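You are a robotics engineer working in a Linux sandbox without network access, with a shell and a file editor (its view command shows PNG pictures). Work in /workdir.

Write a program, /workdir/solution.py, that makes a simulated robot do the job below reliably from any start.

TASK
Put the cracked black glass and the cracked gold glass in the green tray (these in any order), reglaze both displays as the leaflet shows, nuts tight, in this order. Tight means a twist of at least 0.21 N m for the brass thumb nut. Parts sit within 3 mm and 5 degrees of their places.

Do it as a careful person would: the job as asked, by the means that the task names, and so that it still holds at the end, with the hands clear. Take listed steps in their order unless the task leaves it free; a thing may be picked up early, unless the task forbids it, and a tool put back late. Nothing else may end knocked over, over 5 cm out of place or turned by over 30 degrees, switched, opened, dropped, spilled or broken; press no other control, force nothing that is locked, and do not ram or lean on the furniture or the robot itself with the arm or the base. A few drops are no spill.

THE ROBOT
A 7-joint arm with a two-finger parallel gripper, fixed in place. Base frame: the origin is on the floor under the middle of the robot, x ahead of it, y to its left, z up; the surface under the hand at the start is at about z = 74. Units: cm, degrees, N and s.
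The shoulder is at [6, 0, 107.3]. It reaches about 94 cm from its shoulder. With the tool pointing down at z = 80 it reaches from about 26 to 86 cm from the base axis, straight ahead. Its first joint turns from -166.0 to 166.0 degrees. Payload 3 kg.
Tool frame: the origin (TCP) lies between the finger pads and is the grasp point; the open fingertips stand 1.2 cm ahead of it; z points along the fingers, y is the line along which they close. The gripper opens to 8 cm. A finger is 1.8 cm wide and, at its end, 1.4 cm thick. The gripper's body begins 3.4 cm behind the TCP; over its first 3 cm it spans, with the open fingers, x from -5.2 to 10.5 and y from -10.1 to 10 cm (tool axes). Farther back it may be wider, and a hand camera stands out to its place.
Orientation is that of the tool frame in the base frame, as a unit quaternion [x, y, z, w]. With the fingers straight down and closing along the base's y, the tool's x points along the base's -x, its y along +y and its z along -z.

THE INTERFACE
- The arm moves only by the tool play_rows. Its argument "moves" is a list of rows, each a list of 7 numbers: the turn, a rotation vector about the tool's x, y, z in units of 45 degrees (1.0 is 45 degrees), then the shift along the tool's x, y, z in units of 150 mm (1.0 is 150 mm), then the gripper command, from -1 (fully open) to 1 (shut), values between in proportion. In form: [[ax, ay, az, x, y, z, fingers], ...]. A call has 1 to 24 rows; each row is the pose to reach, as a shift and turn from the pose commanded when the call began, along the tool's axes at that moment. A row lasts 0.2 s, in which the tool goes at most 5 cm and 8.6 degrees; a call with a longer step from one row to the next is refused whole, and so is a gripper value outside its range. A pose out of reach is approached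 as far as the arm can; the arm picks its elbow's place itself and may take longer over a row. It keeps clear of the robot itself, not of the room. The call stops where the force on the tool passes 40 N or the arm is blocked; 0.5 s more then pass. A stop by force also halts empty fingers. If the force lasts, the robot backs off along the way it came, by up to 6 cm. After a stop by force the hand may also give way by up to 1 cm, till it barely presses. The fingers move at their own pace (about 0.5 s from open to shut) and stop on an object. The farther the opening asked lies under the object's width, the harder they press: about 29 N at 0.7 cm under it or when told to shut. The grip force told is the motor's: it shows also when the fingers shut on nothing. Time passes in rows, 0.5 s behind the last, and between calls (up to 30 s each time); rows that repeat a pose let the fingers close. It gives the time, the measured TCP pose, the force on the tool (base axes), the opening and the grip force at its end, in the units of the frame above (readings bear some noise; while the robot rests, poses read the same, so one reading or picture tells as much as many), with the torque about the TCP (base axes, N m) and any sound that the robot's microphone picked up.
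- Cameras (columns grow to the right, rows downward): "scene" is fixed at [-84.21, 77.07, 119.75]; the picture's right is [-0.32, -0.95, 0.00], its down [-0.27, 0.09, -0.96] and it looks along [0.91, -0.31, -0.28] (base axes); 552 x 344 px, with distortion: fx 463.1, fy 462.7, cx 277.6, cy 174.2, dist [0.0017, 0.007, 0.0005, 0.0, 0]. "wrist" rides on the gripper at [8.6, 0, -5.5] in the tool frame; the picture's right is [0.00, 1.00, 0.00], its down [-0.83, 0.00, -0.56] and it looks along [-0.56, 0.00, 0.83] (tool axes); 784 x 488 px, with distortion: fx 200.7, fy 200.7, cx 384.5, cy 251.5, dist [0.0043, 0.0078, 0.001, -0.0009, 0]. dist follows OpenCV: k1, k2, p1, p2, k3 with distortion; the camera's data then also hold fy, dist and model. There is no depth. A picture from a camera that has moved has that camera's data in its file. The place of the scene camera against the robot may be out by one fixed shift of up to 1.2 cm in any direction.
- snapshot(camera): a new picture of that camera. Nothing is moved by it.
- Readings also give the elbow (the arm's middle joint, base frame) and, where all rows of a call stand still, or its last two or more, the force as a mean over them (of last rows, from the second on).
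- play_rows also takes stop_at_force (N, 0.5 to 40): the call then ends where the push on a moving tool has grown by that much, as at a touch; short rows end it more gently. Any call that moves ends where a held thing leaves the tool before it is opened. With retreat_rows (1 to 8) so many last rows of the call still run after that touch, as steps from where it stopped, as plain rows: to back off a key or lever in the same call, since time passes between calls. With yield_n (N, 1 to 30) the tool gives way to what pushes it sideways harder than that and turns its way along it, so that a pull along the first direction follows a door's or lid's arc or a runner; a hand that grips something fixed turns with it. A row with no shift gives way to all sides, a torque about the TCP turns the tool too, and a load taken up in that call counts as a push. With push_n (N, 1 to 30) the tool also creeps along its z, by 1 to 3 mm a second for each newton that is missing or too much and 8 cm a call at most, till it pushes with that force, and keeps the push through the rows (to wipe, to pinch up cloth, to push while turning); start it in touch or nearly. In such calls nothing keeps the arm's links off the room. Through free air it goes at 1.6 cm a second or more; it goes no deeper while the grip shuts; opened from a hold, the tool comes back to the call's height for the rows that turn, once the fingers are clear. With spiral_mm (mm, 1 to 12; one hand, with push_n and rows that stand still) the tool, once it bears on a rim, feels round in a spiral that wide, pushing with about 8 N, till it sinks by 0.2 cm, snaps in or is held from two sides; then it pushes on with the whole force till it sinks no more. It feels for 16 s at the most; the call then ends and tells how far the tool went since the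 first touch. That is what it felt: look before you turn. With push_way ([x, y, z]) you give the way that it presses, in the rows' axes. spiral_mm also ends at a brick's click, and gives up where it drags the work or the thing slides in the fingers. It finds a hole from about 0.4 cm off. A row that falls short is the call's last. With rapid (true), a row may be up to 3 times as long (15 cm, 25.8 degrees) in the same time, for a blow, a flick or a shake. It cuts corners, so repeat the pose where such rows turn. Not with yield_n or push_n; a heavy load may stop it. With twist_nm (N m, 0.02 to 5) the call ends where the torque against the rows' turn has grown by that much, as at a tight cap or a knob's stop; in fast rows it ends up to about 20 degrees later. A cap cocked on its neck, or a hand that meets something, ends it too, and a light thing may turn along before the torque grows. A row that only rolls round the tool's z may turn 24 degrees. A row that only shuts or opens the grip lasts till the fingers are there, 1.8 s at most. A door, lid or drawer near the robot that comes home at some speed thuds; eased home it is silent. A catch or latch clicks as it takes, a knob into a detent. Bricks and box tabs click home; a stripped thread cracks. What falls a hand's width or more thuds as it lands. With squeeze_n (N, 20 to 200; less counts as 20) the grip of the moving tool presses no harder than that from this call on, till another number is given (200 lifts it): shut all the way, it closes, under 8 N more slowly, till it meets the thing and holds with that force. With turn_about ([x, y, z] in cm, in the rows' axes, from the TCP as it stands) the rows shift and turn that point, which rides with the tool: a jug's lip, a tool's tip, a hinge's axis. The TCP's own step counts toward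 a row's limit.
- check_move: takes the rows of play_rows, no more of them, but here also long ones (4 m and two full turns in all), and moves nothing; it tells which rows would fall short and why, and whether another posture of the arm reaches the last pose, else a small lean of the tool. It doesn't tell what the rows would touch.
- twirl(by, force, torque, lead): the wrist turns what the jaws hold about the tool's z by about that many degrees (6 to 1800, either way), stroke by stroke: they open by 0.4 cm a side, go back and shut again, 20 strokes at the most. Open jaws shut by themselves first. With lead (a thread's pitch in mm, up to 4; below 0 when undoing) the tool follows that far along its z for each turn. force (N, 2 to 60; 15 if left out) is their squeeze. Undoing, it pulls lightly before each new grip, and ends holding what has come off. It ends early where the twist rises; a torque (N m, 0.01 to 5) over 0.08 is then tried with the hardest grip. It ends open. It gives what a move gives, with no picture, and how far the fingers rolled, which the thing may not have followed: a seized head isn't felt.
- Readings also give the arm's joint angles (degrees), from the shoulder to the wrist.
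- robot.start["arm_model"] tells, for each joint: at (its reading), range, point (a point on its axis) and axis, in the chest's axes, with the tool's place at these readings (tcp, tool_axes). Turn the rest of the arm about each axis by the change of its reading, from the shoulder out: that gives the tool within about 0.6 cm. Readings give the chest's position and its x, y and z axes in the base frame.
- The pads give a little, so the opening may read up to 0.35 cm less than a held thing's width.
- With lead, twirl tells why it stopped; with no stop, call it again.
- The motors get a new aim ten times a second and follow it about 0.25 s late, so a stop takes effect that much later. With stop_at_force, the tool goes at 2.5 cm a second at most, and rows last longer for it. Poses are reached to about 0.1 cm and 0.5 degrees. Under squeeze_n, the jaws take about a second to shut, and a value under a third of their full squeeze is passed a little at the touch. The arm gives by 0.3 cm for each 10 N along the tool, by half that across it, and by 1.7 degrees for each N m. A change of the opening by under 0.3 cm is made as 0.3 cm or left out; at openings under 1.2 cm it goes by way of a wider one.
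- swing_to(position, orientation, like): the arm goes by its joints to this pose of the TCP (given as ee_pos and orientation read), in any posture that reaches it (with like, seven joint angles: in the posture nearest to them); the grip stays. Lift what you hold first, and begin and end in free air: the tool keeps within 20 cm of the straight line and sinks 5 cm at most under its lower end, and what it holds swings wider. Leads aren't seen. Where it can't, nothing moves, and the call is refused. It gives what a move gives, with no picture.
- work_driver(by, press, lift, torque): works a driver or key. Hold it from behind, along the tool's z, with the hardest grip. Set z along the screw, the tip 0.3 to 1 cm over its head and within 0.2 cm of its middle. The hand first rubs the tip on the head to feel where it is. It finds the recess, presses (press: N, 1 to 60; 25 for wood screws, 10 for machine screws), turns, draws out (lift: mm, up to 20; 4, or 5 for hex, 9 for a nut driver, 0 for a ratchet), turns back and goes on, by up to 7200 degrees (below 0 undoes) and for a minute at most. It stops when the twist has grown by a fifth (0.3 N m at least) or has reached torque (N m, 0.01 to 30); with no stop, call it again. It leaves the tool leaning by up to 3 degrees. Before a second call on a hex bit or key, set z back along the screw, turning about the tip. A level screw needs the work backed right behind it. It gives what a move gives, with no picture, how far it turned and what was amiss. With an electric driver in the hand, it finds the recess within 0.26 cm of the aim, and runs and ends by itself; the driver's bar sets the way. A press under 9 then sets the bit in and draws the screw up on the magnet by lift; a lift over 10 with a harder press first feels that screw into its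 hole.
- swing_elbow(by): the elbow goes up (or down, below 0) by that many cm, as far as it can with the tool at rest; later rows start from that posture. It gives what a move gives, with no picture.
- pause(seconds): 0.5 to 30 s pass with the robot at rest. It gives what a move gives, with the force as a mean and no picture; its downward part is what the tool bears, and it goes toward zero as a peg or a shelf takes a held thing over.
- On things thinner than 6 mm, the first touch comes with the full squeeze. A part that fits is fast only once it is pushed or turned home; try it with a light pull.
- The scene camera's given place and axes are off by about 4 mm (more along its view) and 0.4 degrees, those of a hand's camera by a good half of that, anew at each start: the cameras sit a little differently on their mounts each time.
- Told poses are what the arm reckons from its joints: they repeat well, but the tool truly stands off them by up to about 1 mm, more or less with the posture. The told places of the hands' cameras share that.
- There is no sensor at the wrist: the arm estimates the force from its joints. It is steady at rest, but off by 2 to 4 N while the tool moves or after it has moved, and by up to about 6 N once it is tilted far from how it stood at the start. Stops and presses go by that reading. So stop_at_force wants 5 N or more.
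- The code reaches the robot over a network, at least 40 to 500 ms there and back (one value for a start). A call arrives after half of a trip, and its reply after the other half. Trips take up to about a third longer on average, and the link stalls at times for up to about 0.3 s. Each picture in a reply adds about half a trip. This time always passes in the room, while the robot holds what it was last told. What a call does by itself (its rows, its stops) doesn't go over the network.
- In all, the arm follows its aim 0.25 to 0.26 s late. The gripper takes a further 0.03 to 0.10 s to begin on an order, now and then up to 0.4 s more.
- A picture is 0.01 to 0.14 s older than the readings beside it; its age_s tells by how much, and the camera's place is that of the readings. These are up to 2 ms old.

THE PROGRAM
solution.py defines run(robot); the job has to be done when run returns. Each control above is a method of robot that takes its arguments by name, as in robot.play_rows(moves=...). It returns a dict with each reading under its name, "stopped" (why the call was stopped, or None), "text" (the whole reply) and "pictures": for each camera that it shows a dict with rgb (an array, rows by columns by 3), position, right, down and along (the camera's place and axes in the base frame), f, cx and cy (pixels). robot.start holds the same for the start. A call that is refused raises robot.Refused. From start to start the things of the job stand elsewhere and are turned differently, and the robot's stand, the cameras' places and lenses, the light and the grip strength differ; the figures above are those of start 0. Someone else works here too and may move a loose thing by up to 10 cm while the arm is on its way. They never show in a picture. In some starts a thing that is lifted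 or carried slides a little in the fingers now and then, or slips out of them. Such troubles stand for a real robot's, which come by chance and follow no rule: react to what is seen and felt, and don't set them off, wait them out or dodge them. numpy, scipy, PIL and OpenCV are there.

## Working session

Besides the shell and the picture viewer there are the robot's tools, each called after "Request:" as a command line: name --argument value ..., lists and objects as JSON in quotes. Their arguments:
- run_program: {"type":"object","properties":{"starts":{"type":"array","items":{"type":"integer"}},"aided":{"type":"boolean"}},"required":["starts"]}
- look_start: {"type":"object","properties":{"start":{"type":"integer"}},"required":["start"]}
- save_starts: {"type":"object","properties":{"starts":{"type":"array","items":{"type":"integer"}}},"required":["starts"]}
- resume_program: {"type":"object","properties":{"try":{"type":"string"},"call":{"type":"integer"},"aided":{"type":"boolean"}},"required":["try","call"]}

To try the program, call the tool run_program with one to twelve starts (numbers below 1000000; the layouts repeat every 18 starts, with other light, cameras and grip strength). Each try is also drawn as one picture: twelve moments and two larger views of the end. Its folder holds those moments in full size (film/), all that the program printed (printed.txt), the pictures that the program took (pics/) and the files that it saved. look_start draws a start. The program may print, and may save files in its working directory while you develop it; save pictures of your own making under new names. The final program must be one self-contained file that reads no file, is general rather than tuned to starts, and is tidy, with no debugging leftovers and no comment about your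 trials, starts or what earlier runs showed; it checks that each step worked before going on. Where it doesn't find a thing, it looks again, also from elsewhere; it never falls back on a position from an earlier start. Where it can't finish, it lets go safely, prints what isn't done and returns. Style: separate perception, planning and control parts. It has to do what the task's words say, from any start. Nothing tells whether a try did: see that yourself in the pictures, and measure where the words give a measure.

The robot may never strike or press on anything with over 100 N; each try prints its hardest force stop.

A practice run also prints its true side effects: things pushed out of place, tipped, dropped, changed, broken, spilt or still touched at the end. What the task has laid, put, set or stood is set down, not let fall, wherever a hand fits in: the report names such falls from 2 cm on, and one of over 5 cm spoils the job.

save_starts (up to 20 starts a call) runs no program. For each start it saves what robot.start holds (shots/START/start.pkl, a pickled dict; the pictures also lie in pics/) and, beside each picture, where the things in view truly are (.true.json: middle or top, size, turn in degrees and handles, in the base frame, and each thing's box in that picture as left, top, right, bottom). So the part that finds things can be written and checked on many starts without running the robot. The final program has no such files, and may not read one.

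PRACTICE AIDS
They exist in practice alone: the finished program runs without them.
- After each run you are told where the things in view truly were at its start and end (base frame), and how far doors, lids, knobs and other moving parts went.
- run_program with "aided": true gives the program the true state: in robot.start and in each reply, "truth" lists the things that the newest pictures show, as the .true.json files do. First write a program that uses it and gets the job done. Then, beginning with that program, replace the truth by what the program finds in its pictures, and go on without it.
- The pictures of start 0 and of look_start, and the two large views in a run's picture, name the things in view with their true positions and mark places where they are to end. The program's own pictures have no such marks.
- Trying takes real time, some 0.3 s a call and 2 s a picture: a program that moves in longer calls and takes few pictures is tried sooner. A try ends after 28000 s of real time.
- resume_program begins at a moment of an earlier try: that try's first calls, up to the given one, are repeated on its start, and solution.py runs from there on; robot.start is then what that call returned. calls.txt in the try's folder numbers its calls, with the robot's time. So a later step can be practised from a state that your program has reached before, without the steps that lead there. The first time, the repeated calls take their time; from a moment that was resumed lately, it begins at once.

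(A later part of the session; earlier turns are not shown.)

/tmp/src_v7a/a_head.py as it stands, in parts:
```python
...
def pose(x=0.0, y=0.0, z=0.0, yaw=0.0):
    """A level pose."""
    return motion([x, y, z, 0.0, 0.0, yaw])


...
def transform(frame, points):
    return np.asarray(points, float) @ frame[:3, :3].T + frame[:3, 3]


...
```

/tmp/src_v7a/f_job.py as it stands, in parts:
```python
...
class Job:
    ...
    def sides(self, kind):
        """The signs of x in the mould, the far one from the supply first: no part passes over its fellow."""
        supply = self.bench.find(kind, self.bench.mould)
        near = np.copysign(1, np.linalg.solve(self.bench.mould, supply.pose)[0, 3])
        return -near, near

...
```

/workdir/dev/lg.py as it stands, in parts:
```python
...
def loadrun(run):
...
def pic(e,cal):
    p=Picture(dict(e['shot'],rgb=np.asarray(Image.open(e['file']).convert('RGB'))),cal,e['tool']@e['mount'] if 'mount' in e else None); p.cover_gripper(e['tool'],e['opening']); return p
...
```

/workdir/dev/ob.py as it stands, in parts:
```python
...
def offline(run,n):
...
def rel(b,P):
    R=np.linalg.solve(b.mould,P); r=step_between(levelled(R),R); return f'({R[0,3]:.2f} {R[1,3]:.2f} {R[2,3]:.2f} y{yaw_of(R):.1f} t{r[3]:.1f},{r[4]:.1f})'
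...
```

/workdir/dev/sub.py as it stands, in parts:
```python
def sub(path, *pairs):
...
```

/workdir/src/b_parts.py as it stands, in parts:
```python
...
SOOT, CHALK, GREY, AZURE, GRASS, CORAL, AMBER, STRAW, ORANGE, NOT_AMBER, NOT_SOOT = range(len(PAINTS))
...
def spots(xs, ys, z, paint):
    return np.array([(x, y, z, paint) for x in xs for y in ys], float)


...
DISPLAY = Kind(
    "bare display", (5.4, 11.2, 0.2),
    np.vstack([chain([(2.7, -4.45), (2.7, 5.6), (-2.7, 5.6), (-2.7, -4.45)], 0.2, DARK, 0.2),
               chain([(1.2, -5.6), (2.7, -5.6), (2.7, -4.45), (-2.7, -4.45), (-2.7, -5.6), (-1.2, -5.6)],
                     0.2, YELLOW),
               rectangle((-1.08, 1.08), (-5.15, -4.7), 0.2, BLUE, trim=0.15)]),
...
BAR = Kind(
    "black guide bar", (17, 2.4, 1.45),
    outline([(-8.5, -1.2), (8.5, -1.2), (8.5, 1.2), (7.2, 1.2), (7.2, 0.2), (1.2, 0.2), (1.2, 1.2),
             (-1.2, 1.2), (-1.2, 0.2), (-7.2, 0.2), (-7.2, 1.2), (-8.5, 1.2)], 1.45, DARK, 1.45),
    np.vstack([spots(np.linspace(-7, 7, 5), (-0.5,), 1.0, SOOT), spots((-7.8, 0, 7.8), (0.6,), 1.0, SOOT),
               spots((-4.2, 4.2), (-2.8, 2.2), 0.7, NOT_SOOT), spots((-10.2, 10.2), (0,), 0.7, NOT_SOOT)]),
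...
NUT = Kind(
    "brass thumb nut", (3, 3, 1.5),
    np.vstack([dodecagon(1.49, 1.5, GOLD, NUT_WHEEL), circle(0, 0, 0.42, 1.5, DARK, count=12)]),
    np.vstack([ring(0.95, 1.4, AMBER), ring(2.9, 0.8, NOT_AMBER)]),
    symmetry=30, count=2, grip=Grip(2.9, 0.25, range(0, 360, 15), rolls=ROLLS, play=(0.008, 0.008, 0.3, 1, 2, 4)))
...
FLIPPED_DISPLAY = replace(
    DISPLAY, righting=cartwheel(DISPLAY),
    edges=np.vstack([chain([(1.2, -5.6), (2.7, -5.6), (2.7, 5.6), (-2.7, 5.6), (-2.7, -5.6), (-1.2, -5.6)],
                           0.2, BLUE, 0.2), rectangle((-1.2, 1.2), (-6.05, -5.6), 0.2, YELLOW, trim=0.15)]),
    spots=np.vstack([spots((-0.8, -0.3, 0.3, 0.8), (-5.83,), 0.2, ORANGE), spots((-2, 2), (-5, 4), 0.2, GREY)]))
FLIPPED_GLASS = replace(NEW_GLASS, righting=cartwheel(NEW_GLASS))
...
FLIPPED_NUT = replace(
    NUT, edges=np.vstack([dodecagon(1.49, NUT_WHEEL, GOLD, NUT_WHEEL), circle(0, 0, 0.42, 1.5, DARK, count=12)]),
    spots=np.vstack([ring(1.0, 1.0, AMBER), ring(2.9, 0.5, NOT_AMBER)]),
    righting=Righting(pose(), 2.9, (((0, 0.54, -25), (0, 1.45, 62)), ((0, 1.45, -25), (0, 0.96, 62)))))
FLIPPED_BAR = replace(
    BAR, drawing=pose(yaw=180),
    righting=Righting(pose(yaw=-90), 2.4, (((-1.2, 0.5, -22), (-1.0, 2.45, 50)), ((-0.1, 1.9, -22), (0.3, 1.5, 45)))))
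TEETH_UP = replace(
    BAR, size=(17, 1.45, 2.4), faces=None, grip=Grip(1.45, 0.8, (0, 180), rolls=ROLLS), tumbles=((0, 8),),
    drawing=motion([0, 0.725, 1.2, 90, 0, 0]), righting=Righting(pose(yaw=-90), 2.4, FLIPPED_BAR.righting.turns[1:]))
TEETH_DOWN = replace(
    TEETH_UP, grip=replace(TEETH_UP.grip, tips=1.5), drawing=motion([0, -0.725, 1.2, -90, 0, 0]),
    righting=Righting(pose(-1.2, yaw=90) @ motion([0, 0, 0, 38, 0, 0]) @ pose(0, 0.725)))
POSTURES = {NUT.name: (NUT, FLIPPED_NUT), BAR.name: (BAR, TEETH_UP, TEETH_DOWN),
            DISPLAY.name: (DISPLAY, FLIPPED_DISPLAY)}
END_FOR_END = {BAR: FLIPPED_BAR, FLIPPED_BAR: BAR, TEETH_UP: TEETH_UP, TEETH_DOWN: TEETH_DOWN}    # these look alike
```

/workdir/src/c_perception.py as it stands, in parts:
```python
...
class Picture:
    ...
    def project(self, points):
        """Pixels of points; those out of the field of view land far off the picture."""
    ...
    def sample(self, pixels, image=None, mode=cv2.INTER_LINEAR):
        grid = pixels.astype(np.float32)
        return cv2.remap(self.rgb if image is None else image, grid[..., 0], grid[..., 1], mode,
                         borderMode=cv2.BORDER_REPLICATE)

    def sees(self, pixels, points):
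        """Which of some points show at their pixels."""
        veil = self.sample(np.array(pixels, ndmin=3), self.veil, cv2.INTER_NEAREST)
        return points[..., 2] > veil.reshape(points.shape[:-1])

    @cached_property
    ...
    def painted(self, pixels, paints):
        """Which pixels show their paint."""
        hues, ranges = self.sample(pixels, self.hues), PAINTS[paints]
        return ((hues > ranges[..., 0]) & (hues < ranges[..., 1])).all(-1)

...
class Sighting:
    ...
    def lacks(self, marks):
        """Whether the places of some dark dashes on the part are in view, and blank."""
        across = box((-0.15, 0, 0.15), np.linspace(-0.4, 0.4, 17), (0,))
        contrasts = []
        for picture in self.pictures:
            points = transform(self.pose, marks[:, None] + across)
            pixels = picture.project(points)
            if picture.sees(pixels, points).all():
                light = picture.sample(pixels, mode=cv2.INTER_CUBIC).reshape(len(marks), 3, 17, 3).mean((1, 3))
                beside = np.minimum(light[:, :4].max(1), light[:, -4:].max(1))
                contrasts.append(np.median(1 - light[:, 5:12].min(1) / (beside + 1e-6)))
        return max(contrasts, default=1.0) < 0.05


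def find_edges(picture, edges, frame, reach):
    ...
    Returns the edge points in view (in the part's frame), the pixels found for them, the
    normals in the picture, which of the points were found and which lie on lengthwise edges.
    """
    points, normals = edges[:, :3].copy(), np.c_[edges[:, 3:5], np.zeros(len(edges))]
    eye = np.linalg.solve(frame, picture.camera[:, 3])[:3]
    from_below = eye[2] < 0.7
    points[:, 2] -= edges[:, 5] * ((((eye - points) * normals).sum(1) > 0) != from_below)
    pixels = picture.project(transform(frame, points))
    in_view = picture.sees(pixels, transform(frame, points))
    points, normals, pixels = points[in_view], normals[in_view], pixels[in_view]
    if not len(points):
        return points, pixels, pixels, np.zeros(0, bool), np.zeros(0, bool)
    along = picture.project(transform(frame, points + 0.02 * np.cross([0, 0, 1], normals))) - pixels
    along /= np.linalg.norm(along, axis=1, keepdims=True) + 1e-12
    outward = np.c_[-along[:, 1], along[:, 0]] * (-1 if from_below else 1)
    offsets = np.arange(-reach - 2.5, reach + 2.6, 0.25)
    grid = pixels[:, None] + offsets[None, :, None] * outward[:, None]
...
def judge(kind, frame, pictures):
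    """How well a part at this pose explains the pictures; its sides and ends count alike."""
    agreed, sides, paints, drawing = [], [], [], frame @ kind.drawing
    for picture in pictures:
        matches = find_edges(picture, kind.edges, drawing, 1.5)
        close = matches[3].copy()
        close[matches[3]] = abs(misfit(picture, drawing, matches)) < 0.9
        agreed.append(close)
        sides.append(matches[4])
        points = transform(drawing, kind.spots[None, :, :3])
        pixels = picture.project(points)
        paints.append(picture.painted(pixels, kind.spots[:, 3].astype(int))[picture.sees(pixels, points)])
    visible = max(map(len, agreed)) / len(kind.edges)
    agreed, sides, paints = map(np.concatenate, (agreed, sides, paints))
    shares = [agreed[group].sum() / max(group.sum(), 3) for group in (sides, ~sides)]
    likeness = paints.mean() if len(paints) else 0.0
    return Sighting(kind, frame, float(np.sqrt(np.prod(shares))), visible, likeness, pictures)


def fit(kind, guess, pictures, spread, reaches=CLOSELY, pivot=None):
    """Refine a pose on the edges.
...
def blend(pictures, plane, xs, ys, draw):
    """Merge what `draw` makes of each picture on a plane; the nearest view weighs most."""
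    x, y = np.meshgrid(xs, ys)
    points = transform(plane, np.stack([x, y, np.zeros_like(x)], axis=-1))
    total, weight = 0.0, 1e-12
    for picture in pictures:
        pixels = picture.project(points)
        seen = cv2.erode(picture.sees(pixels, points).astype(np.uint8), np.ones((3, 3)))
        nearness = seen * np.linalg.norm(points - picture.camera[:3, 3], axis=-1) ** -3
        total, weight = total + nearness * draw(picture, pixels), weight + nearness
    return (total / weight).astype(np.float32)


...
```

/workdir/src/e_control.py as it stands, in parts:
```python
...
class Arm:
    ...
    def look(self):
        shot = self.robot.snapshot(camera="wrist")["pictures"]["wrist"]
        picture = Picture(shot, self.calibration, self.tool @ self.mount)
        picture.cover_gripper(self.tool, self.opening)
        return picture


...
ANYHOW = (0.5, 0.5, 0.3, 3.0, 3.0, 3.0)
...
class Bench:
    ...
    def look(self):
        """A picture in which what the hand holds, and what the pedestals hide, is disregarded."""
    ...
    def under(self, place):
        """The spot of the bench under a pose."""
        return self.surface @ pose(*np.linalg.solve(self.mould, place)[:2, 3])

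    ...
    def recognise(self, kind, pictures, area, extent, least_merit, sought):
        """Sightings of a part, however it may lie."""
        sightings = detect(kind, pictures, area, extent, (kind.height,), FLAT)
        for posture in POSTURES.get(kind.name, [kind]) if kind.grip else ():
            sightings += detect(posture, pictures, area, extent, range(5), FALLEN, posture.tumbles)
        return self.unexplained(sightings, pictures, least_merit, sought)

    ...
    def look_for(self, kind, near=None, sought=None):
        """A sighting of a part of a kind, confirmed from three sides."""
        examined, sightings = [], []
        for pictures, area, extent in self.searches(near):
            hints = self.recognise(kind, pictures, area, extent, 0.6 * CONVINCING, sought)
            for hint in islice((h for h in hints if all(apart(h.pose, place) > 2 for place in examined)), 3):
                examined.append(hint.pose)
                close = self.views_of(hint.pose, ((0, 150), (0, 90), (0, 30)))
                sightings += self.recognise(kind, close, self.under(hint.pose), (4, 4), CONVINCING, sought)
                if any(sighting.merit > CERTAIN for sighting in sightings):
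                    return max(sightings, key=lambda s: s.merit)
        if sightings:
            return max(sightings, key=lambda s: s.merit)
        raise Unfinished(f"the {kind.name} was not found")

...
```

```bash
cd /workdir && sed -n 331,650p src/e_control.py; cat src/f_job.py
```

```text
        return self.enter(sighting.kind, sighting.pose, sighting.pictures)

    def find_again(self, part):
        """Find a part that has fallen or been moved. A bar that seems to have swapped its ends has rolled over."""
        sighting = self.look_for(part.kind, part.pose, part)
        swapped = part.handled and part.kind in END_FOR_END and sighting.pose[:2, 0] @ part.pose[:2, 0] < 0
        part.kind = END_FOR_END[sighting.kind] if swapped else sighting.kind
        if part.kind.name == NEW_GLASS.name:
            part.kind = FLIPPED_GLASS if part.handled and sighting.lacks(KEY_MARKS) else NEW_GLASS
        part.pose = sighting.pose @ pose(yaw=180 * swapped)
        part.pose = self.settled(part)[0]

    def settled(self, part):
        """A part's pose, level on what is under it if it lies about so; and how far that may be off."""
        relief = self.relief(part)
        if tilt_of(part.pose) > LEANING:
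            return relief.emerged(part.kind, part.pose), ANYHOW
        bed = relief.bed(part.kind, part.pose)
        flat = tilt_of(bed) < 1 and abs(part.kind.rise(part.pose, bed)).max() < 0.35
        return (bed, FLAT) if flat else (part.pose, ANYHOW)

    def refresh(self, part, pictures):
        """Correct the pose of a part that is in view; returns by how much, or None if it is not there."""
        guess, spread = self.settled(part)
        kinds = POSTURES[NUT.name] if part.kind.name == NUT.name else [part.kind]
        sighting = max((fit(kind, guess, pictures, spread, WIDELY) for kind in kinds),
                       key=lambda s: s.merit + 0.05 * (s.kind is part.kind))
        if sighting.merit < 0.8 * CONVINCING:
            return None
        before, part.kind, part.pose = part.pose, sighting.kind, sighting.pose
        if tilt_of(part.pose) > LEANING:
            part.pose = self.settled(part)[0]
        return np.linalg.norm(step_between(before, part.pose)[:3])

    def review_rest(self, near):
        """Measure anew a rest by a pose, on the bare pedestal that shows best; rests stand loose."""
        close = [top for top in self.pedestals if apart(top, near) < 10]
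        pictures = self.views_of(near) if close else []
        found = [(sighting, top) for top in close for sighting in detect(PEDESTAL, pictures, top, (3, 3), (0,), FLAT)]
        sighting, top = max(found, key=lambda pair: pair[0].merit, default=(None, None))
        if sighting and sighting.merit > CERTAIN:
            seen = np.linalg.solve(top, sighting.pose)
            change = top @ pose(*seen[:2, 3], yaw=wrap(yaw_of(seen), 180)) @ np.linalg.inv(top)
            self.pedestals = [change @ each if each is top or joined(top, each) else each for each in self.pedestals]

    def has_moved(self, host, picture):
        """Whether a picture tells against where the tray or the mould is thought to stand."""
        sighting = fit(host.kind, host.pose, [picture], FLAT, WIDELY)
        return sighting.support < 0.17 or host.kind.displacement(host.pose, sighting.pose) > 0.5

    def locate(self, host):
        """Measure anew where the tray or the mould stands; what lies in it goes along."""
        guess = host.pose
        for _ in range(2):
            sighting = fit(host.kind, guess, self.views_of(guess), FLAT, WIDELY)
            if sighting.merit > 0.9 * CONVINCING:
                guess = sighting.pose
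                break
            guess = self.look_for(host.kind, guess).pose
        if host.kind.displacement(host.pose, guess) > 0.1:
            change = at_height(levelled(guess), host.pose[2, 3]) @ np.linalg.inv(host.pose)
            for part in [host] + [part for part in self.parts if part.host is host]:
                part.pose = change @ part.pose


class Handler:
    """Picks parts up and sets them down, looking before and after each move that counts."""

    def __init__(self, arm, bench):
        self.arm, self.bench = arm, bench
        self.taken_at = None      # the pose of the part in the hand, and the tool's, as it was taken

    def transfer(self, part, seat):
        """Bring a part to its seat, from wherever it lies or falls."""
        bench = self.bench
        for attempt in range(12):
            if (not part.kind.righting and self.pick(part, seat.poses(part.kind))
                    and self.place(part, seat) and self.check(part, seat)):
                break
            self.put_back()
            bench.find_again(part)
            bench.locate(seat.host)
            if not seat.holds(part.kind, part.pose):
                self.make_ready(part, seat)
            elif attempt or not bench.planner(part).grasp(part, seat.poses(part.kind)):
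                break
        else:
            raise Unfinished(f"the {part.kind.name} could not be brought into its place")
        part.host = seat.host
        return part

    def make_ready(self, part, seat):
        """Shift or turn a stray part till it lies so that it can be taken."""
        for _ in range(6):
            planner, kind = self.bench.planner(part), part.kind
            goals = planner.perches(kind, self.bench.pedestals) if kind.righting else seat.poses(kind)
            if planner.grasp(part, goals) is None or len(part.misses) > 2:
                stroke = planner.shift(part, goals)
                if stroke is None:
                    return
                self.shove(part, stroke)
            elif not kind.righting:
                return
            elif self.pick(part, goals):
                self.turn_over(part, goals)
            self.put_back()
            self.bench.find_again(part)

    def shove(self, part, stroke):
        """Drag or push a part, if it is still seen in its place when the fingers are over it."""
        arm, bench = self.arm, self.bench
        arm.asked_opening = stroke.opening
        change = None if bench.go_to(raised(stroke.tool, 4)) else bench.refresh(part, [arm.look()])
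        if change is not None and change < 0.7 and not arm.move(raised(stroke.tool, 2.0), stride=1.0):
            if stroke.bearing:
                arm.lower(raised(stroke.tool, -0.5), force=5, stride=0.12)
                arm.rub(stroke.shift)
            elif not arm.lower(stroke.tool):
                arm.lower(pose(*stroke.shift) @ stroke.tool, force=10)
            part.pose = pose(*stroke.shift) @ part.pose
            part.drags.append(stroke.shift / np.linalg.norm(stroke.shift))
            part.misses.clear()
        arm.lift(4)
        bench.review_rest(part.pose)

    def turn_over(self, part, perches):
        """Set the part in the hand on a pedestal and roll it upright there."""
        arm, bench, kind = self.arm, self.bench, part.kind
        perch = bench.planner().goal(part, perches) if self.measure_hold(part) else None
        if perch is None or not self.set_down(part, part.tool_for(perch, self.drop(part, perch))):
            return
        if not kind.righting.turns or bench.refresh(part, [arm.look()]) is None or part.kind is not kind:
            return
        span, turns = kind.righting.span, turns_at(kind, at_height(levelled(part.pose), perch[2, 3]))
        arm.asked_opening = span + 1.0
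        bench.go_to(raised(turns[0][0], 2.5))
        for start, *way, end in turns:
            if not (arm.move(raised(start, 0.3), stride=1.0) or arm.settle(raised(start, 0.3)) or arm.lower(start)):
                arm.set_opening(span - 0.8)
                gripped = abs(arm.opening - span) < 0.45
                if gripped and not arm.move(raised(start, 0.8), *way, raised(end, 0.8), stride=1.0):
                    arm.lower(end, stride=0.12)
            arm.set_opening(span + 1.0)
        arm.move(raised(arm.tool, 4), tool_pose(*raised(arm.tool, 7)[:3, 3], heading_of(arm.tool)))

    def pick(self, part, goals):
        """Take a part so that it can be set down at one of the goals; returns whether it is in the hand."""
        arm, bench, grip = self.arm, self.bench, part.kind.grip
        grasp, picture = self.approach(part, goals)
        if grasp is None:
            return False
        tool = part.pose @ grasp.tool
        over = raised(tool, 0.5 + part.kind.size[2] - min(grip.tips, 0))
        if not (arm.lower(over, force=10, stride=0.4) or arm.settle(over)):
            arm.lower(tool, force=10, stride=0.14)
        change = bench.refresh(part, [picture, arm.look()])
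        part.misses.append(tool)
        if change is None or change > 0.35 or arm.tool[2, 3] > tool[2, 3] + 0.45:
            arm.lift(4)
            return False
        arm.set_opening(grip.span - 0.8)
        if abs(arm.opening - grip.span) > 0.45:
            self.let_go(part)
            return False
        self.taken_at, part.handled = (part.pose, arm.tool), True
        contact = arm.tool @ pose(z=0.8)
        part.hold = pose(z=0.8) @ motion([0, 0, 0, grasp.roll, 0, 0]) @ np.linalg.solve(contact, part.pose)
        part.hold[1, 3] = 0.0
        arm.lift(1)
        if self.holds(part):
            part.misses.clear()
        return part.hold is not None

    def approach(self, part, goals):
        """Bring the open fingers over a part; returns the grasp and the picture that confirms it."""
        arm, bench, kind = self.arm, self.bench, part.kind
        for _ in range(4):
            grasp = bench.planner(part).grasp(part, goals)
            if grasp is None:
                break
            arm.asked_opening = grasp.opening
            if bench.go_to(raised(part.pose @ grasp.tool, 3.5 - min(kind.grip.tips, 0))):
                part.misses.append(part.pose @ grasp.tool)
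                break
            picture = arm.look()
            change = bench.refresh(part, [picture])
            if change is None or part.kind is not kind:
                break
            if change < 0.3:
                return grasp, picture
        return None, None

    def holds(self, part):
        """Whether the part is still between the fingers; if not, it is taken to lie under them."""
        if part.hold is not None:
            part.pose = self.arm.tool @ part.hold
        if self.arm.opening < part.kind.grip.span - 0.5:
            part.hold = None
        return part.hold is not None

    def measure_hold(self, part):
        """See how the part sits in the fingers now; returns whether it still does."""
        if not self.holds(part):
            return False
        tool = self.arm.tool
        contact = pose(*transform(tool, (0, 0, 0.4)), heading_of(tool))
        sighting = track(part.kind, part.pose, [self.arm.look()], contact)
        if sighting.merit > 0.6 * CONVINCING:
            part.hold, part.pose = np.linalg.solve(tool, sighting.pose), sighting.pose
        return True

    def carry(self, part, seat):
        """Bring the part in the hand over its seat; returns the pose it is to take there, or None."""
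        bench = self.bench
        for located in (False, True):
            goal = bench.planner().goal(part, seat.poses(part.kind))
            if goal is None:
                return None
            bench.go_to(part.tool_for(goal, seat.guided + 2.0))
            if not self.measure_hold(part):
                return None
            if located or not bench.has_moved(seat.host, bench.look()):
                return goal
            bench.locate(seat.host)

    def place(self, part, seat):
        """Bring the part in the hand into its seat and let go of it; returns whether that was done."""
        arm = self.arm
        goal = self.carry(part, seat)
        if goal is None:
            return False
        caught = []
        for _ in range(12):
            aim = goal @ pose(*nudge(caught))
            if not self.hover(part, aim, max(seat.guided, self.drop(part, aim)) + 0.3):
                return False
            drop = self.drop(part, aim)
            if drop > HIGHEST_RELEASE:
                return False
            if caught and seat.walled and drop < seat.guided - 0.3:
                self.lead_in(part, aim, seat.guided)
            arm.lower(part.tool_for(aim, drop))
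            if seat.studded and self.holds(part) and part.pose[2, 3] > aim[2, 3] + drop + 0.25:
                arm.feel_way_down()
            if not self.measure_hold(part):
                return False
            if not seat.holds(part.kind, part.pose, drop + 0.06):
                caught.append(np.linalg.solve(goal, part.pose))
            elif drop < seat.guided or part.kind.displacement(goal, part.pose) < 0.3 * seat.slack[0]:
                self.let_go(part)
                return True
            arm.lift(max(goal[2, 3] + seat.guided + 0.6 - part.pose[2, 3], 0.6))
        return False

    def drop(self, part, goal):
        """How far over its goal the part is when the fingers can go no lower."""
        return self.bench.planner().release(part.kind, part.tool_for(goal))[0]

    def hover(self, part, goal, height):
        """Hold the part exactly over a pose, by what the camera sees of it."""
        self.arm.move(part.tool_for(goal, height), stride=1.0)
        for _ in range(3):
            if not self.measure_hold(part):
                return False
            target = part.tool_for(goal, height)
            correction = np.linalg.norm(step_between(self.arm.tool, target)[:3])
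            self.arm.settle(target)
            if correction < 0.2:
                break
        return self.holds(part)

    def lead_in(self, part, goal, rim):
        """Bring a flat part into a tight pocket, the end nearer to the fingers first."""
        end = np.copysign(1, np.linalg.inv(part.hold)[1, 3])
        over, dipped, pushed, level = map(part.tool_for, slanted_way(part.kind, goal, rim, end))
        if not (self.arm.move(over, stride=1.0) or self.arm.lower(dipped)):
            self.arm.move(pushed, level, stride=0.25)

    def let_go(self, part):
        self.arm.set_opening(max(self.arm.opening, part.kind.grip.span + 2 * RELEASE_GAP))
        part.hold = None
        clear = self.arm.tool @ pose(z=-2)
        self.arm.move(clear, raised(clear, 2), stride=1.0)

    def set_down(self, part, tool):
        """Let go of the part in the hand at a pose of the tool; returns whether it got that far."""
        self.bench.go_to(raised(tool, 2.5))
        if not self.holds(part):
            return False
        self.arm.lower(tool, stride=0.14)
        self.holds(part)
        self.let_go(part)
        return True

    def put_back(self):
        """Set what is in the hand down where it was taken from."""
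        part = self.bench.load
        if part and self.holds(part):
            origin, tool = self.taken_at
            shift = origin[:2, 3] - (tool @ part.hold)[:2, 3]
            self.set_down(part, pose(*shift) @ tool)

    def check(self, part, seat):
        """Whether a part that was let go lies in its seat."""
        arm, bench = self.arm, self.bench
        pictures, aside = [arm.look()], raised(arm.tool @ motion([1.5, 2.0, 0, 0, 0, 0]), 3)
        if bench.has_moved(seat.host, pictures[0]):
            bench.locate(seat.host)
        for last in (False, True):
            sighting = fit(part.kind, at_height(part.pose, seat.pose[2, 3]), pictures, ANYHOW)
            if sighting.merit > 0.8 * CONVINCING and seat.holds(part.kind, sighting.pose):
                part.pose = sighting.pose
                return True
            if not last:
                pictures.append(bench.view(aside))
        return False


# ============================================================================
# The job
# ============================================================================

DISPLAY_Z, GLASS_Z, PAD_Z, PLATE_Z = 0.58, 0.78, 0.98, 1.45
PLATE_TOP = PLATE_Z + 0.8
NUT_Z = STUD_TOP - 0.5            # where a nut is let go, just over the start of the thread
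THREAD_PITCH = 0.125
TIGHTENING_TORQUE = 0.35          # N m; well over the 0.21 asked for, as the arm's sense of it is rough
RUNNING_SQUEEZE = 20              # N
TIGHTENING_SQUEEZE = 32           # N; the jaws ride over a nut's corners at about 0.012 N m for each N


class Job:
    def __init__(self, robot):
        self.arm = Arm(robot)
        self.bench = Bench(self.arm)
        self.handler = Handler(self.arm, self.bench)
        self.bars, self.nuts = [], []
        self.steps = [("find the mould and the parts", self.get_ready),
                      ("put the cracked glasses in the tray", self.scrap_glasses),
                      ("lay the displays on their beds", self.lay_displays),
                      ("set the guide bars on their dowels", self.set_bars),
                      ("lay the new glasses", self.lay_glasses),
                      ("lay the press pads", self.lay_pads),
                      ("set the press plate over the studs", self.set_plate),
                      ("put the nuts on the studs", self.start_nuts),
                      ("tighten the nuts", self.tighten_nuts)]

    def install(self, kind, place, guides_top, **options):
        """Bring a part of a kind to its place in the mould."""
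        seat = Seat(self.bench.fixture, place, guides_top - place[2, 3], **options)
        return self.handler.transfer(self.bench.find(kind, seat.pose), seat)

    def sides(self, kind):
        """The signs of x in the mould, the far one from the supply first: no part passes over its fellow."""
        supply = self.bench.find(kind, self.bench.mould)
        near = np.copysign(1, np.linalg.solve(self.bench.mould, supply.pose)[0, 3])
        return -near, near

    def get_ready(self):
        self.bench.find_mould()
        self.bench.take_stock()

    def scrap_glasses(self):
        bench = self.bench
        tray = bench.find(TRAY, bench.mould)
        bench.locate(tray)
        for kind, x in ((GOLD_GLASS, 1.5), (BLACK_GLASS, -1.5)):
            seat = TraySeat(tray, pose(x, 0, 0.6), 2.0, (2.0, 1.2), symmetry=180)
            self.handler.transfer(bench.find(kind, bench.mould), seat)

    def lay_displays(self):
        for side in self.sides(DISPLAY):
            self.install(DISPLAY, pose(side * BED_X, 0, DISPLAY_Z), PIN_TOP, slack=(0.3, 0.16))

    def set_bars(self):
        self.bars = [self.install(BAR, pose(0, y, 0, yaw), DOWEL_TOP) for y, yaw in ((-BAR_Y, 0), (BAR_Y, 180))]

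    def fill_pockets(self, kind, z):
        for side in self.sides(kind):
            near, far = (np.linalg.solve(self.bench.mould, bar.pose) for bar in self.bars)
            self.install(kind, pocket(near, far, side * BED_X, z), BAR.size[2], walled=True)

    def lay_glasses(self):
        self.fill_pockets(NEW_GLASS, GLASS_Z)

    def lay_pads(self):
        self.fill_pockets(PAD, PAD_Z)

    def set_plate(self):
        self.install(PLATE, pose(z=PLATE_Z), STUD_TOP, slack=(0.5, 0.35), studded=True)

    def start_nuts(self):
        for side in self.sides(NUT):
            self.bench.locate(self.bench.fixture)
            place = pose(side * STUD_X, 0, NUT_Z)
            self.nuts.append(self.install(NUT, place, STUD_TOP, slack=(1.2, 0.3), studded=True))

    def straddle(self, nut):
        """Bring the open fingers round a nut on its stud; returns how far it stands over the plate."""
        arm, bench = self.arm, self.bench
        arm.set_opening(NUT.grip.span + 1.4)
        if apart(arm.tool, nut.pose) > 1:
            bench.locate(bench.fixture)
        stud = bench.mould @ pose(np.sign(np.linalg.solve(bench.mould, nut.pose)[0, 3]) * STUD_X)
        above = tool_pose(*stud[:2, 3], stud[2, 3] + STUD_TOP + 3, 0)
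        above = tool_pose(*above[:3, 3], arm.kinematics.bearing(above) + 70)
        bench.go_to(above)
        picture = arm.look()
        guesses = [stud @ pose(z=z, yaw=yaw) for z in np.arange(PLATE_TOP, NUT_Z, 0.3) for yaw in (0, 15)]
        sighting = max((fit(NUT, guess, [picture], (0.02, 0.02, 0.5, 0.3, 0.3, 8)) for guess in guesses),
                       key=lambda s: s.merit)
        if sighting.merit < 0.6 * CONVINCING:
            return None
        nut.pose = sighting.pose
        tool = at_height(above, nut.pose[2, 3] + 0.45 + FINGERTIPS)
        arm.settle(raised(tool, 0.5))
        arm.lower(tool)
        return nut.pose[2, 3] - stud[2, 3] - PLATE_TOP

    def gap_under(self, nut):
        for _ in range(3):
            gap = self.straddle(nut)
            if gap is not None:
                return gap
            self.bench.locate(self.bench.fixture)
        raise Unfinished("a nut is not seen on its stud")

    def tighten_nuts(self):
        """Run both nuts down to the plate, then tighten them by turns till neither gives any more."""
        arm = self.arm
        for nut in self.nuts:
            for _ in range(8):
                way = self.gap_under(nut) - 0.05
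                angle = min(360 * way / THREAD_PITCH, 900)
                if way < 0.04 or arm.twirl(angle, RUNNING_SQUEEZE, TIGHTENING_TORQUE, THREAD_PITCH):
                    break
        firm = 0
        for nut in self.nuts[::-1] * 9:
            self.gap_under(nut)
            arm.twirl(150, TIGHTENING_SQUEEZE, TIGHTENING_TORQUE, THREAD_PITCH)
            firm = firm + 1 if self.gap_under(nut) < 0.3 and arm.resists_turning(TIGHTENING_SQUEEZE) else 0
            if firm == 3:
                return
        raise Unfinished("the nuts do not come tight")

    def withdraw(self):
        self.handler.put_back()
        self.arm.set_opening(max(self.arm.asked_opening, self.arm.opening + 0.6))
        self.arm.lift(10)


def run(robot):
    job = Job(robot)
    for index, (_, step) in enumerate(job.steps):
        try:
            step()
        except (Unfinished, robot.Refused) as trouble:
            print(f"Stopped: {trouble}. Not done: " + "; ".join(name for name, _ in job.steps[index:]) + ".")
            break
    else:
        print("Both displays are reglazed and the nuts are tight.")
    job.withdraw()
```

```bash
cd /workdir && cat /tmp/t7.py; echo ------; cat /tmp/t6.py; echo -----; cat dev/mk2.py; echo ----; cat /tmp/lim.py; cat dev/sub.py; cat dev/ob.py; nproc
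```

```text
exec(open('/workdir/dev/ob.py').read())
import re
for d in sorted(glob.glob('/workdir/runs/0[34]*/trace.txt')):
    T=open(d).read(); run=d.split('/')[-2]
    if run[:3] not in ('030','031','047','048'): continue
    ms=list(re.finditer(r'LOOK_FOR bare display #(\d+)\n +found \((\S+) (\S+) (\S+) y(\S+) t(\S+),(\S+)\)(.*)',T))
    if not ms: continue
    M,cal,E=loadrun(run); b=offline(run,2)[0]; b.parts=[p for p in b.parts if p.kind is not DISPLAY]
    def bl(e):
        b.arm.look=lambda: pic(e,cal); return b.look()
    for m in ms[-2:] if run[:3] in ('030','048') else ms[:1]:
        n=int(m[1]); x,y,z,yaw,a,c=map(float,m.groups()[1:7]); P=M@pose(x,y,z,yaw)@motion([0,0,0,a,c,0])
        es=[e for e in E if e['call']>n][:2]; ps=[bl(e) for e in es]
        R=b.recognise(DISPLAY,ps,b.under(P),(15,15),.3,None)
        print(run[:3],run[-3:],n,f"U{R[0].merit:.2f}",' | '.join(f'{"U" if s.kind is DISPLAY else "F"} d{apart(s.pose,P):.1f} m{s.merit:.2f} l{s.likeness:.2f}' for s in R if s.kind is not DISPLAY and s.likeness>.6 and s.merit>.4),flush=True)
------
exec(open('/workdir/dev/ob.py').read())
b,part,seat=offline('048_start510',3)
M,cal,E=loadrun('062'); es=E[1:]
def bl(e):
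    b.arm.look=lambda: pic(e,cal); return b.look()
P=M@pose(-21.2,-9.75,-1.7,-5.5)
print([e['call'] for e in es[:9]])
for sl in (slice(0,2),slice(2,5),slice(5,8)):
  for f in (lambda e:pic(e,cal),bl):
    ps=[f(e) for e in es[sl]]
    s=fit(FLIPPED_DISPLAY,P,ps,ANYHOW); print(sl,rel(b,s.pose),f'{s.support:.2f} {s.likeness:.2f} {s.visible:.2f}',[(x.kind is DISPLAY,rel(b,x.pose),round(x.merit,2)) for x in b.recognise(DISPLAY,ps,b.under(P),(15,15) if sl.start==0 else (4,4),.3,part)[:3]])
-----
# usage: mk2.py <run> <transfers done> <further transfers|99> [extra dev files] -> solution.py that resumes inside the next transfer
import sys,base64,subprocess,os
exec(open('/workdir/dev/lg.py').read())
M,cal,E=loadrun(sys.argv[1])
class A: pass
b=Bench(A()); b.fixture.pose=M; b.survey=lambda v:[pic(e,cal) for e in E[10:16] if abs(e['tool'][2,3]-M[2,3]-24)<1][:3]; b.take_stock()
print([p.kind.name.split()[-1] for p in b.parts],len(b.pedestals),len(b.leaflets))
blob=base64.b64encode(pickle.dumps(dict(M=M.tolist(),cal=cal.values.tolist(),mount=E[0]['mount'].tolist(),leaflets=[l.tolist() for l in b.leaflets],pedestals=[l.tolist() for l in b.pedestals],parts=[(p.kind.name,p.pose.tolist()) for p in b.parts]))).decode()
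open('/tmp/body.py','w').write(f'''

import base64
_B = pickle.loads(base64.b64decode("{blob}")); _N = dict(done={sys.argv[2]}, more={sys.argv[3]}, n=0); AT_TOOL = True
def _prepare(robot):
    st = robot.start; st.setdefault('arm_model', dict(point=[[5.97, 0, 0]])); st.setdefault('chest position', [0.03, 0, 107.3])
    if 'wrist' not in (st.get('pictures') or {{}}): st['pictures'] = robot.r.snapshot(camera='wrist')['pictures']
    return robot
def get_ready(job):
    arm, b = job.arm, job.bench; arm.mount = np.array(_B['mount']); arm.calibration.values = np.array(_B['cal']); arm.asked_opening = arm.opening
    b.fixture.pose = np.array(_B['M']); LOG.append((b.mould, arm.calibration.values.copy())); K = {{k.name: k for k in (*b.LOOSE_KINDS, DISPLAY)}}
    b.leaflets, b.pedestals = [list(map(np.array, _B[k])) for k in ('leaflets', 'pedestals')]; b.parts = [Part(K[n], np.array(p)) for n, p in _B['parts']]
Job.get_ready = get_ready
_t2, _l2 = Handler.transfer, Bench.locate
def transfer(s, part, seat):
    _N['n'] += 1
    if _N['n'] <= _N['done']:
        part.pose, part.host = seat.pose, seat.host; return part
    if _N['n'] > _N['done'] + _N['more']: raise Unfinished('enough')
    if _N['n'] == _N['done'] + 1:
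        _N['live'] = True
        if AT_TOOL: part.pose = pose(*s.arm.tool[:3, 3], yaw_of(s.bench.mould) + {os.environ.get('YAW', 0)}); part.handled = True
        s.arm.lift(3); s.bench.find_again(part); s.bench.locate(seat.host); s.make_ready(part, seat)
    return _t2(s, part, seat)
Handler.transfer = transfer
if {os.environ.get('OLD', 0)}: Job.sides = lambda s, k: (1, -1)
Bench.locate = lambda s, h: _l2(s, h) if _N.get('live') else None
''')
subprocess.run(['/workdir/build.sh','dev/trace.py','/tmp/body.py']+sys.argv[4:])
----

_fa9 = Bench.find_again; _C9 = dict(n=0)
def find_again(s, part):
    _C9['n'] += 1
    if _C9['n'] > 6: raise Unfinished('too many')
    return _fa9(s, part)
Bench.find_again = find_again
def sub(path, *pairs):
    s=open('/workdir/'+path).read()
    for a,b in pairs:
        if isinstance(a,tuple):
            i=s.index(a[0]); j=s.index(a[1],i) if a[1] else len(s); assert s.count(a[0])==1,(path,a); s=s[:i]+b+s[j:]; continue
        assert s.count(a)==1,(path,a,s.count(a))
        s=s.replace(a,b)
    open('/workdir/'+path,'w').write(s)
# offline bench from a run: stock, with the first n transfers done
exec(open('/workdir/dev/fl.py').read())
class _A: kinematics=Kinematics({'chest position':[0.03,0,107.3],'arm_model':dict(point=[[5.97,0,0]])})
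def offline(run,n):
    M,cal,E=loadrun(run); b=Bench(_A()); b.fixture.pose=M; b.survey=lambda v:[pic(e,cal) for e in E[10:16] if abs(e['tool'][2,3]-M[2,3]-24)<1][:3]; b.take_stock()
    job=Job.__new__(Job); job.bench=b; job.bars=[]; job.nuts=[]; b.locate=lambda h:None; out=[]
    class H:
        def transfer(s,part,seat):
            out.append((part,seat))
            if len(out)>n: raise Unfinished
            part.pose,part.host=seat.pose,seat.host; return part
    job.handler=H()
    try:
        for f in (job.scrap_glasses,job.lay_displays,job.set_bars,job.lay_glasses,job.lay_pads,job.set_plate,job.start_nuts): f()
    except Unfinished: pass
    return (b,*out[-1])
def rel(b,P):
    R=np.linalg.solve(b.mould,P); r=step_between(levelled(R),R); return f'({R[0,3]:.2f} {R[1,3]:.2f} {R[2,3]:.2f} y{yaw_of(R):.1f} t{r[3]:.1f},{r[4]:.1f})'
def plot(b,extra=(),name='/tmp/a.png',k=10,win=((-50,45),(-26,30))):
    xs,ys=np.arange(*win[0],1/k),np.arange(*win[1],1/k)[::-1]; R=b.relief(); H=np.zeros((len(ys),len(xs)))
    for i,y in enumerate(ys): H[i]=8-R.clearances(transform(b.surface,np.c_[xs,np.full(len(xs),y),np.full(len(xs),8)]))
    im=cv2.applyColorMap(np.clip(H*36,0,255).astype(np.uint8),cv2.COLORMAP_TURBO)[...,::-1].copy()
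    for pts,col in extra:
        for x,y,_ in transform(np.linalg.inv(b.mould),pts): cv2.circle(im,(int((x-win[0][0])*k),int((win[1][1]-y)*k)),1,col,-1)
    if name: Image.fromarray(im).save(name)
    return im
2
```

```bash
cd /workdir && cat > /tmp/e.py <<'EOF'
exec(open('/workdir/dev/sub.py').read())
sub('src/c_perception.py',
('''    def sees(self, pixels, points):
        """Which of some points show at their pixels."""
        veil = self.sample(np.array(pixels, ndmin=3), self.veil, cv2.INTER_NEAREST)
        return points[..., 2] > veil.reshape(points.shape[:-1])
''','''    def sees(self, pixels, heights=BLIND - 1):
        """Which pixels can be trusted: for points at some heights, or else for any at all."""
        veil = self.sample(np.array(pixels, ndmin=3), self.veil, cv2.INTER_NEAREST)
        return heights > veil.reshape(pixels.shape[:-1])
'''),
('''            points = transform(self.pose, marks[:, None] + across)
            pixels = picture.project(points)
            if picture.sees(pixels, points).all():
''','''            points = transform(self.pose, marks[:, None] + across)
            pixels = picture.project(points)
            if picture.sees(pixels, points[..., 2]).all():
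'''),
('in_view = picture.sees(pixels, transform(frame, points))','in_view = picture.sees(pixels, transform(frame, points)[:, 2])'),
('''        points = transform(drawing, kind.spots[None, :, :3])
        pixels = picture.project(points)
        paints.append(picture.painted(pixels, kind.spots[:, 3].astype(int))[picture.sees(pixels, points)])
''','''        pixels = picture.project(transform(drawing, kind.spots[None, :, :3]))
        paints.append(picture.painted(pixels, kind.spots[:, 3].astype(int))[picture.sees(pixels)])
'''),
('cv2.erode(picture.sees(pixels, points).astype','cv2.erode(picture.sees(pixels, points[..., 2]).astype'),
)
sub('src/b_parts.py',
('''    spots=np.vstack([spots((-0.8, -0.3, 0.3, 0.8), (-5.83,), 0.2, ORANGE), spots((-2, 2), (-5, 4), 0.2, GREY)]))''',
 '''    spots=spots((-0.8, -0.3, 0.3, 0.8), (-5.83,), 0.2, ORANGE))'''),
('''POSTURES = {NUT.name: (NUT, FLIPPED_NUT), BAR.name: (BAR, TEETH_UP, TEETH_DOWN),
            DISPLAY.name: (DISPLAY, FLIPPED_DISPLAY)}
END_FOR_END = {BAR: FLIPPED_BAR, FLIPPED_BAR: BAR, TEETH_UP: TEETH_UP, TEETH_DOWN: TEETH_DOWN}    # these look alike
''','''END_FOR_END = {BAR: FLIPPED_BAR, FLIPPED_BAR: BAR, TEETH_UP: TEETH_UP, TEETH_DOWN: TEETH_DOWN}    # these look alike
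NUTS = NUT, FLIPPED_NUT
POSTURES = {**dict.fromkeys(NUTS, NUTS), **dict.fromkeys(END_FOR_END, (BAR, TEETH_UP, TEETH_DOWN)),
            FLIPPED_DISPLAY: (DISPLAY, FLIPPED_DISPLAY)}          # in which to look for a part, by its last one
'''))
sub('src/e_control.py',
('POSTURES.get(kind.name, [kind])','POSTURES.get(kind, [kind])'),
('kinds = POSTURES[NUT.name] if part.kind.name == NUT.name else [part.kind]','kinds = NUTS if part.kind in NUTS else [part.kind]'),
('''        """A sighting of a part of a kind, confirmed from three sides."""''',
 '''        """A sighting of a part, confirmed from three sides. A display's plain back is looked for last."""'''),
('''            return max(sightings, key=lambda s: s.merit)
        raise Unfinished''','''            return max(sightings, key=lambda s: s.merit)
        if kind is DISPLAY and sought and sought.handled:
            return self.look_for(FLIPPED_DISPLAY, near, sought)
        raise Unfinished'''))
EOF
python3 /tmp/e.py && ./build.sh && cat > /tmp/t6.py <<'EOF'
exec(open('/workdir/dev/ob.py').read())
b,part,seat=offline('048_start510',3)
M,cal,E=loadrun('062'); es=E[1:]
def bl(e):
    b.arm.look=lambda: pic(e,cal); return b.look()
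P=M@pose(-21.2,-9.75,-1.7,-5.5)
print([e['call'] for e in es[:9]])
for sl in (slice(0,2),slice(2,5),slice(5,8)):
  for f in (bl,):
    ps=[f(e) for e in es[sl]]
    s=fit(FLIPPED_DISPLAY,P,ps,ANYHOW); print(sl,rel(b,s.pose),f'{s.support:.2f} {s.likeness:.2f} {s.visible:.2f}',[(x.kind is DISPLAY,rel(b,x.pose),round(x.merit,2)) for x in b.recognise(FLIPPED_DISPLAY,ps,b.under(P),(15,15) if sl.start==0 else (4,4),.3,part)[:3]])
EOF
cat dev/fl.py dev/lg.py; time python3 /tmp/t6.py
```

```text
1845 solution.py
exec(open('/workdir/dev/lg.py').read())
KINDS={k.name:k for k in (TRAY,GOLD_GLASS,BLACK_GLASS,DISPLAY,BAR,NEW_GLASS,PAD,PLATE,NUT)}
def falls(prefix):
    for d in sorted(glob.glob(f'/workdir/runs/{prefix}*')):
        try: S=pickle.load(open(d+'/states.pkl','rb'))
        except OSError: continue
        M,cal,E=loadrun(d.split('/')[-1])
        for st in S:
            es=[e for e in E if e['call']>st['call']][:4]
            name,guess,_=st['parts'][st['part']]
            T=[t for t in es[-1]['truth'] if t['name']==name and 'centre' in t]
            others=[p for i,(n,p,h) in enumerate(st['parts']) if n==name and i!=st['part']]
            if not T: continue
            t=min(T,key=lambda t: apart(pose(*t['centre']),guess)+30*any(np.linalg.norm(np.array(t['centre'])-o[:3,3]-[0,0,KINDS[name].size[2]/2])<.4 for o in others))
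            yield dict(id=f'{d[-3:]}#{st["call"]}',st=st,es=es,cal=cal,kind=KINDS[name],guess=guess,truth=t,M=st['mould'])
def crop_at(p,xyz,r=70,k=1.5):
    u,v=p.project(np.array([xyz],float))[0].astype(int); u=np.clip(u,r,784-r); v=np.clip(v,r,488-r); return (u-r,v-r,u+r,v+r)
import pickle,glob,json,sys,time
from PIL import Image
exec(''.join(open(f).read() for f in sorted(glob.glob('/workdir/src/[a-f]_*.py'))))
np.set_printoptions(precision=2,suppress=True,linewidth=170)
def loadrun(run):
    d=glob.glob(f'/workdir/runs/{run}*')[0]
    L=pickle.load(open(d+'/log.pkl','rb')); cal=Calibration(); M=None
    fs=sorted((f for f in glob.glob(d+'/pics/*_wrist.png')),key=lambda f:int(f.split('/')[-1].split('_')[0]))
    E=[e for e in L if isinstance(e,dict)]; fs=fs[-len(E):]
    for e in L:
        if not isinstance(e,dict): M,cal.values=e[0],e[1].copy()
    for e,f in zip(E,fs): e['file']=f
    return M,cal,E
def pic(e,cal):
    p=Picture(dict(e['shot'],rgb=np.asarray(Image.open(e['file']).convert('RGB'))),cal,e['tool']@e['mount'] if 'mount' in e else None); p.cover_gripper(e['tool'],e['opening']); return p
def draw(p,items,crop=None,k=2,gain=1,gamma=1):
    im=cv2.resize(np.clip(255*(p.rgb*gain/255)**gamma,0,255).astype(np.uint8),None,fx=k,fy=k,interpolation=cv2.INTER_CUBIC)
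    for pts,col in items:
        for u,v in (p.project(pts)+.5)*k-.5:
            if abs(u)<9000 and abs(v)<9000: cv2.circle(im,(int(u*16),int(v*16)),14,col,-1,cv2.LINE_AA,4)
    if crop: im=im[crop[1]*k:crop[3]*k,crop[0]*k:crop[2]*k]
    return im
def save(ims,name='/tmp/a.png',cols=2):
    h=max(i.shape[0] for i in ims);w=max(i.shape[1] for i in ims);rows=-(-len(ims)//cols);O=np.zeros((h*rows,w*min(cols,len(ims)),3),np.uint8)
    for n,i in enumerate(ims): O[(n//cols)*h:(n//cols)*h+i.shape[0],(n%cols)*w:(n%cols)*w+i.shape[1]]=i
    Image.fromarray(O).save(name)
def true(e,name,near=None):
    L=[pose(*t['centre'][:2],t['foot_top_z'][0],t['yaw']+180*('guide bar' in name)) for t in e['truth'] if t['name']==name]
    return L if near is None else min(L,key=lambda P:apart(P,near))
def overlay(p,kind,P,crop=None,k=2,gamma=.75):
    m=find_edges(p,kind.edges,P,1.5); pts=transform(P,m[0]); e=np.full(len(pts),9.); e[m[3]]=misfit(p,P,m)
    if crop is None:
        px=p.project(transform(P,kind.edges[:,:3])); a=np.clip(px.min(0)-15,0,[784,488]).astype(int); b=np.clip(px.max(0)+15,0,[784,488]).astype(int); crop=(*a,*b)
    return draw(p,[(pts[abs(e)<.45],(0,255,0)),(pts[(abs(e)>=.45)&(abs(e)<.9)],(0,160,255)),(pts[abs(e)>=.9],(255,0,0))],crop,k,1,gamma)
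def strip(ims,name='/tmp/a.png',width=1900):
    rows=[[]]
    for i in ims:
        if sum(j.shape[1] for j in rows[-1])+i.shape[1]>width and rows[-1]: rows.append([])
        rows[-1].append(i)
    O=np.zeros((sum(max(i.shape[0] for i in r) for r in rows),max(sum(i.shape[1] for i in r) for r in rows),3),np.uint8); y=0
    for r in rows:
        x=0
        for i in r: O[y:y+i.shape[0],x:x+i.shape[1]]=i; x+=i.shape[1]
        y+=max(i.shape[0] for i in r)
    Image.fromarray(O).save(name)
[5, 7, 9, 11, 13, 15, 17, 19, 21]
slice(0, 2, None) (-21.10 -9.80 -1.71 y-5.7 t2.1,0.1) 0.60 1.00 0.73 [(False, '(-21.11 -9.81 -1.72 y-5.7 t2.4,-0.1)', np.float64(0.6)), (False, '(-5.68 -2.50 1.91 y2.4 t3.5,2.7)', np.float64(0.4)), (True, '(-25.23 -10.89 0.04 y-1.3 t-5.6,-19.8)', np.float64(0.39))]
slice(2, 5, None) (-21.10 -9.77 -1.74 y-5.2 t1.2,0.3) 0.54 0.92 1.00 [(False, '(-21.10 -9.77 -1.74 y-5.2 t1.3,0.6)', np.float64(0.52)), (True, '(-21.10 -9.57 0.28 y174.8 t-0.6,1.1)', np.float64(0.37))]
slice(5, 8, None) (-21.09 -9.72 -1.71 y-5.2 t0.8,-1.1) 0.61 1.00 0.69 [(False, '(-21.09 -9.72 -1.71 y-5.2 t0.8,-1.1)', np.float64(0.61)), (True, '(-22.05 -10.49 -0.71 y-7.5 t3.2,4.6)', np.float64(0.42))]
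real	0m17.166s
user	0m16.660s
sys	0m0.678s
```

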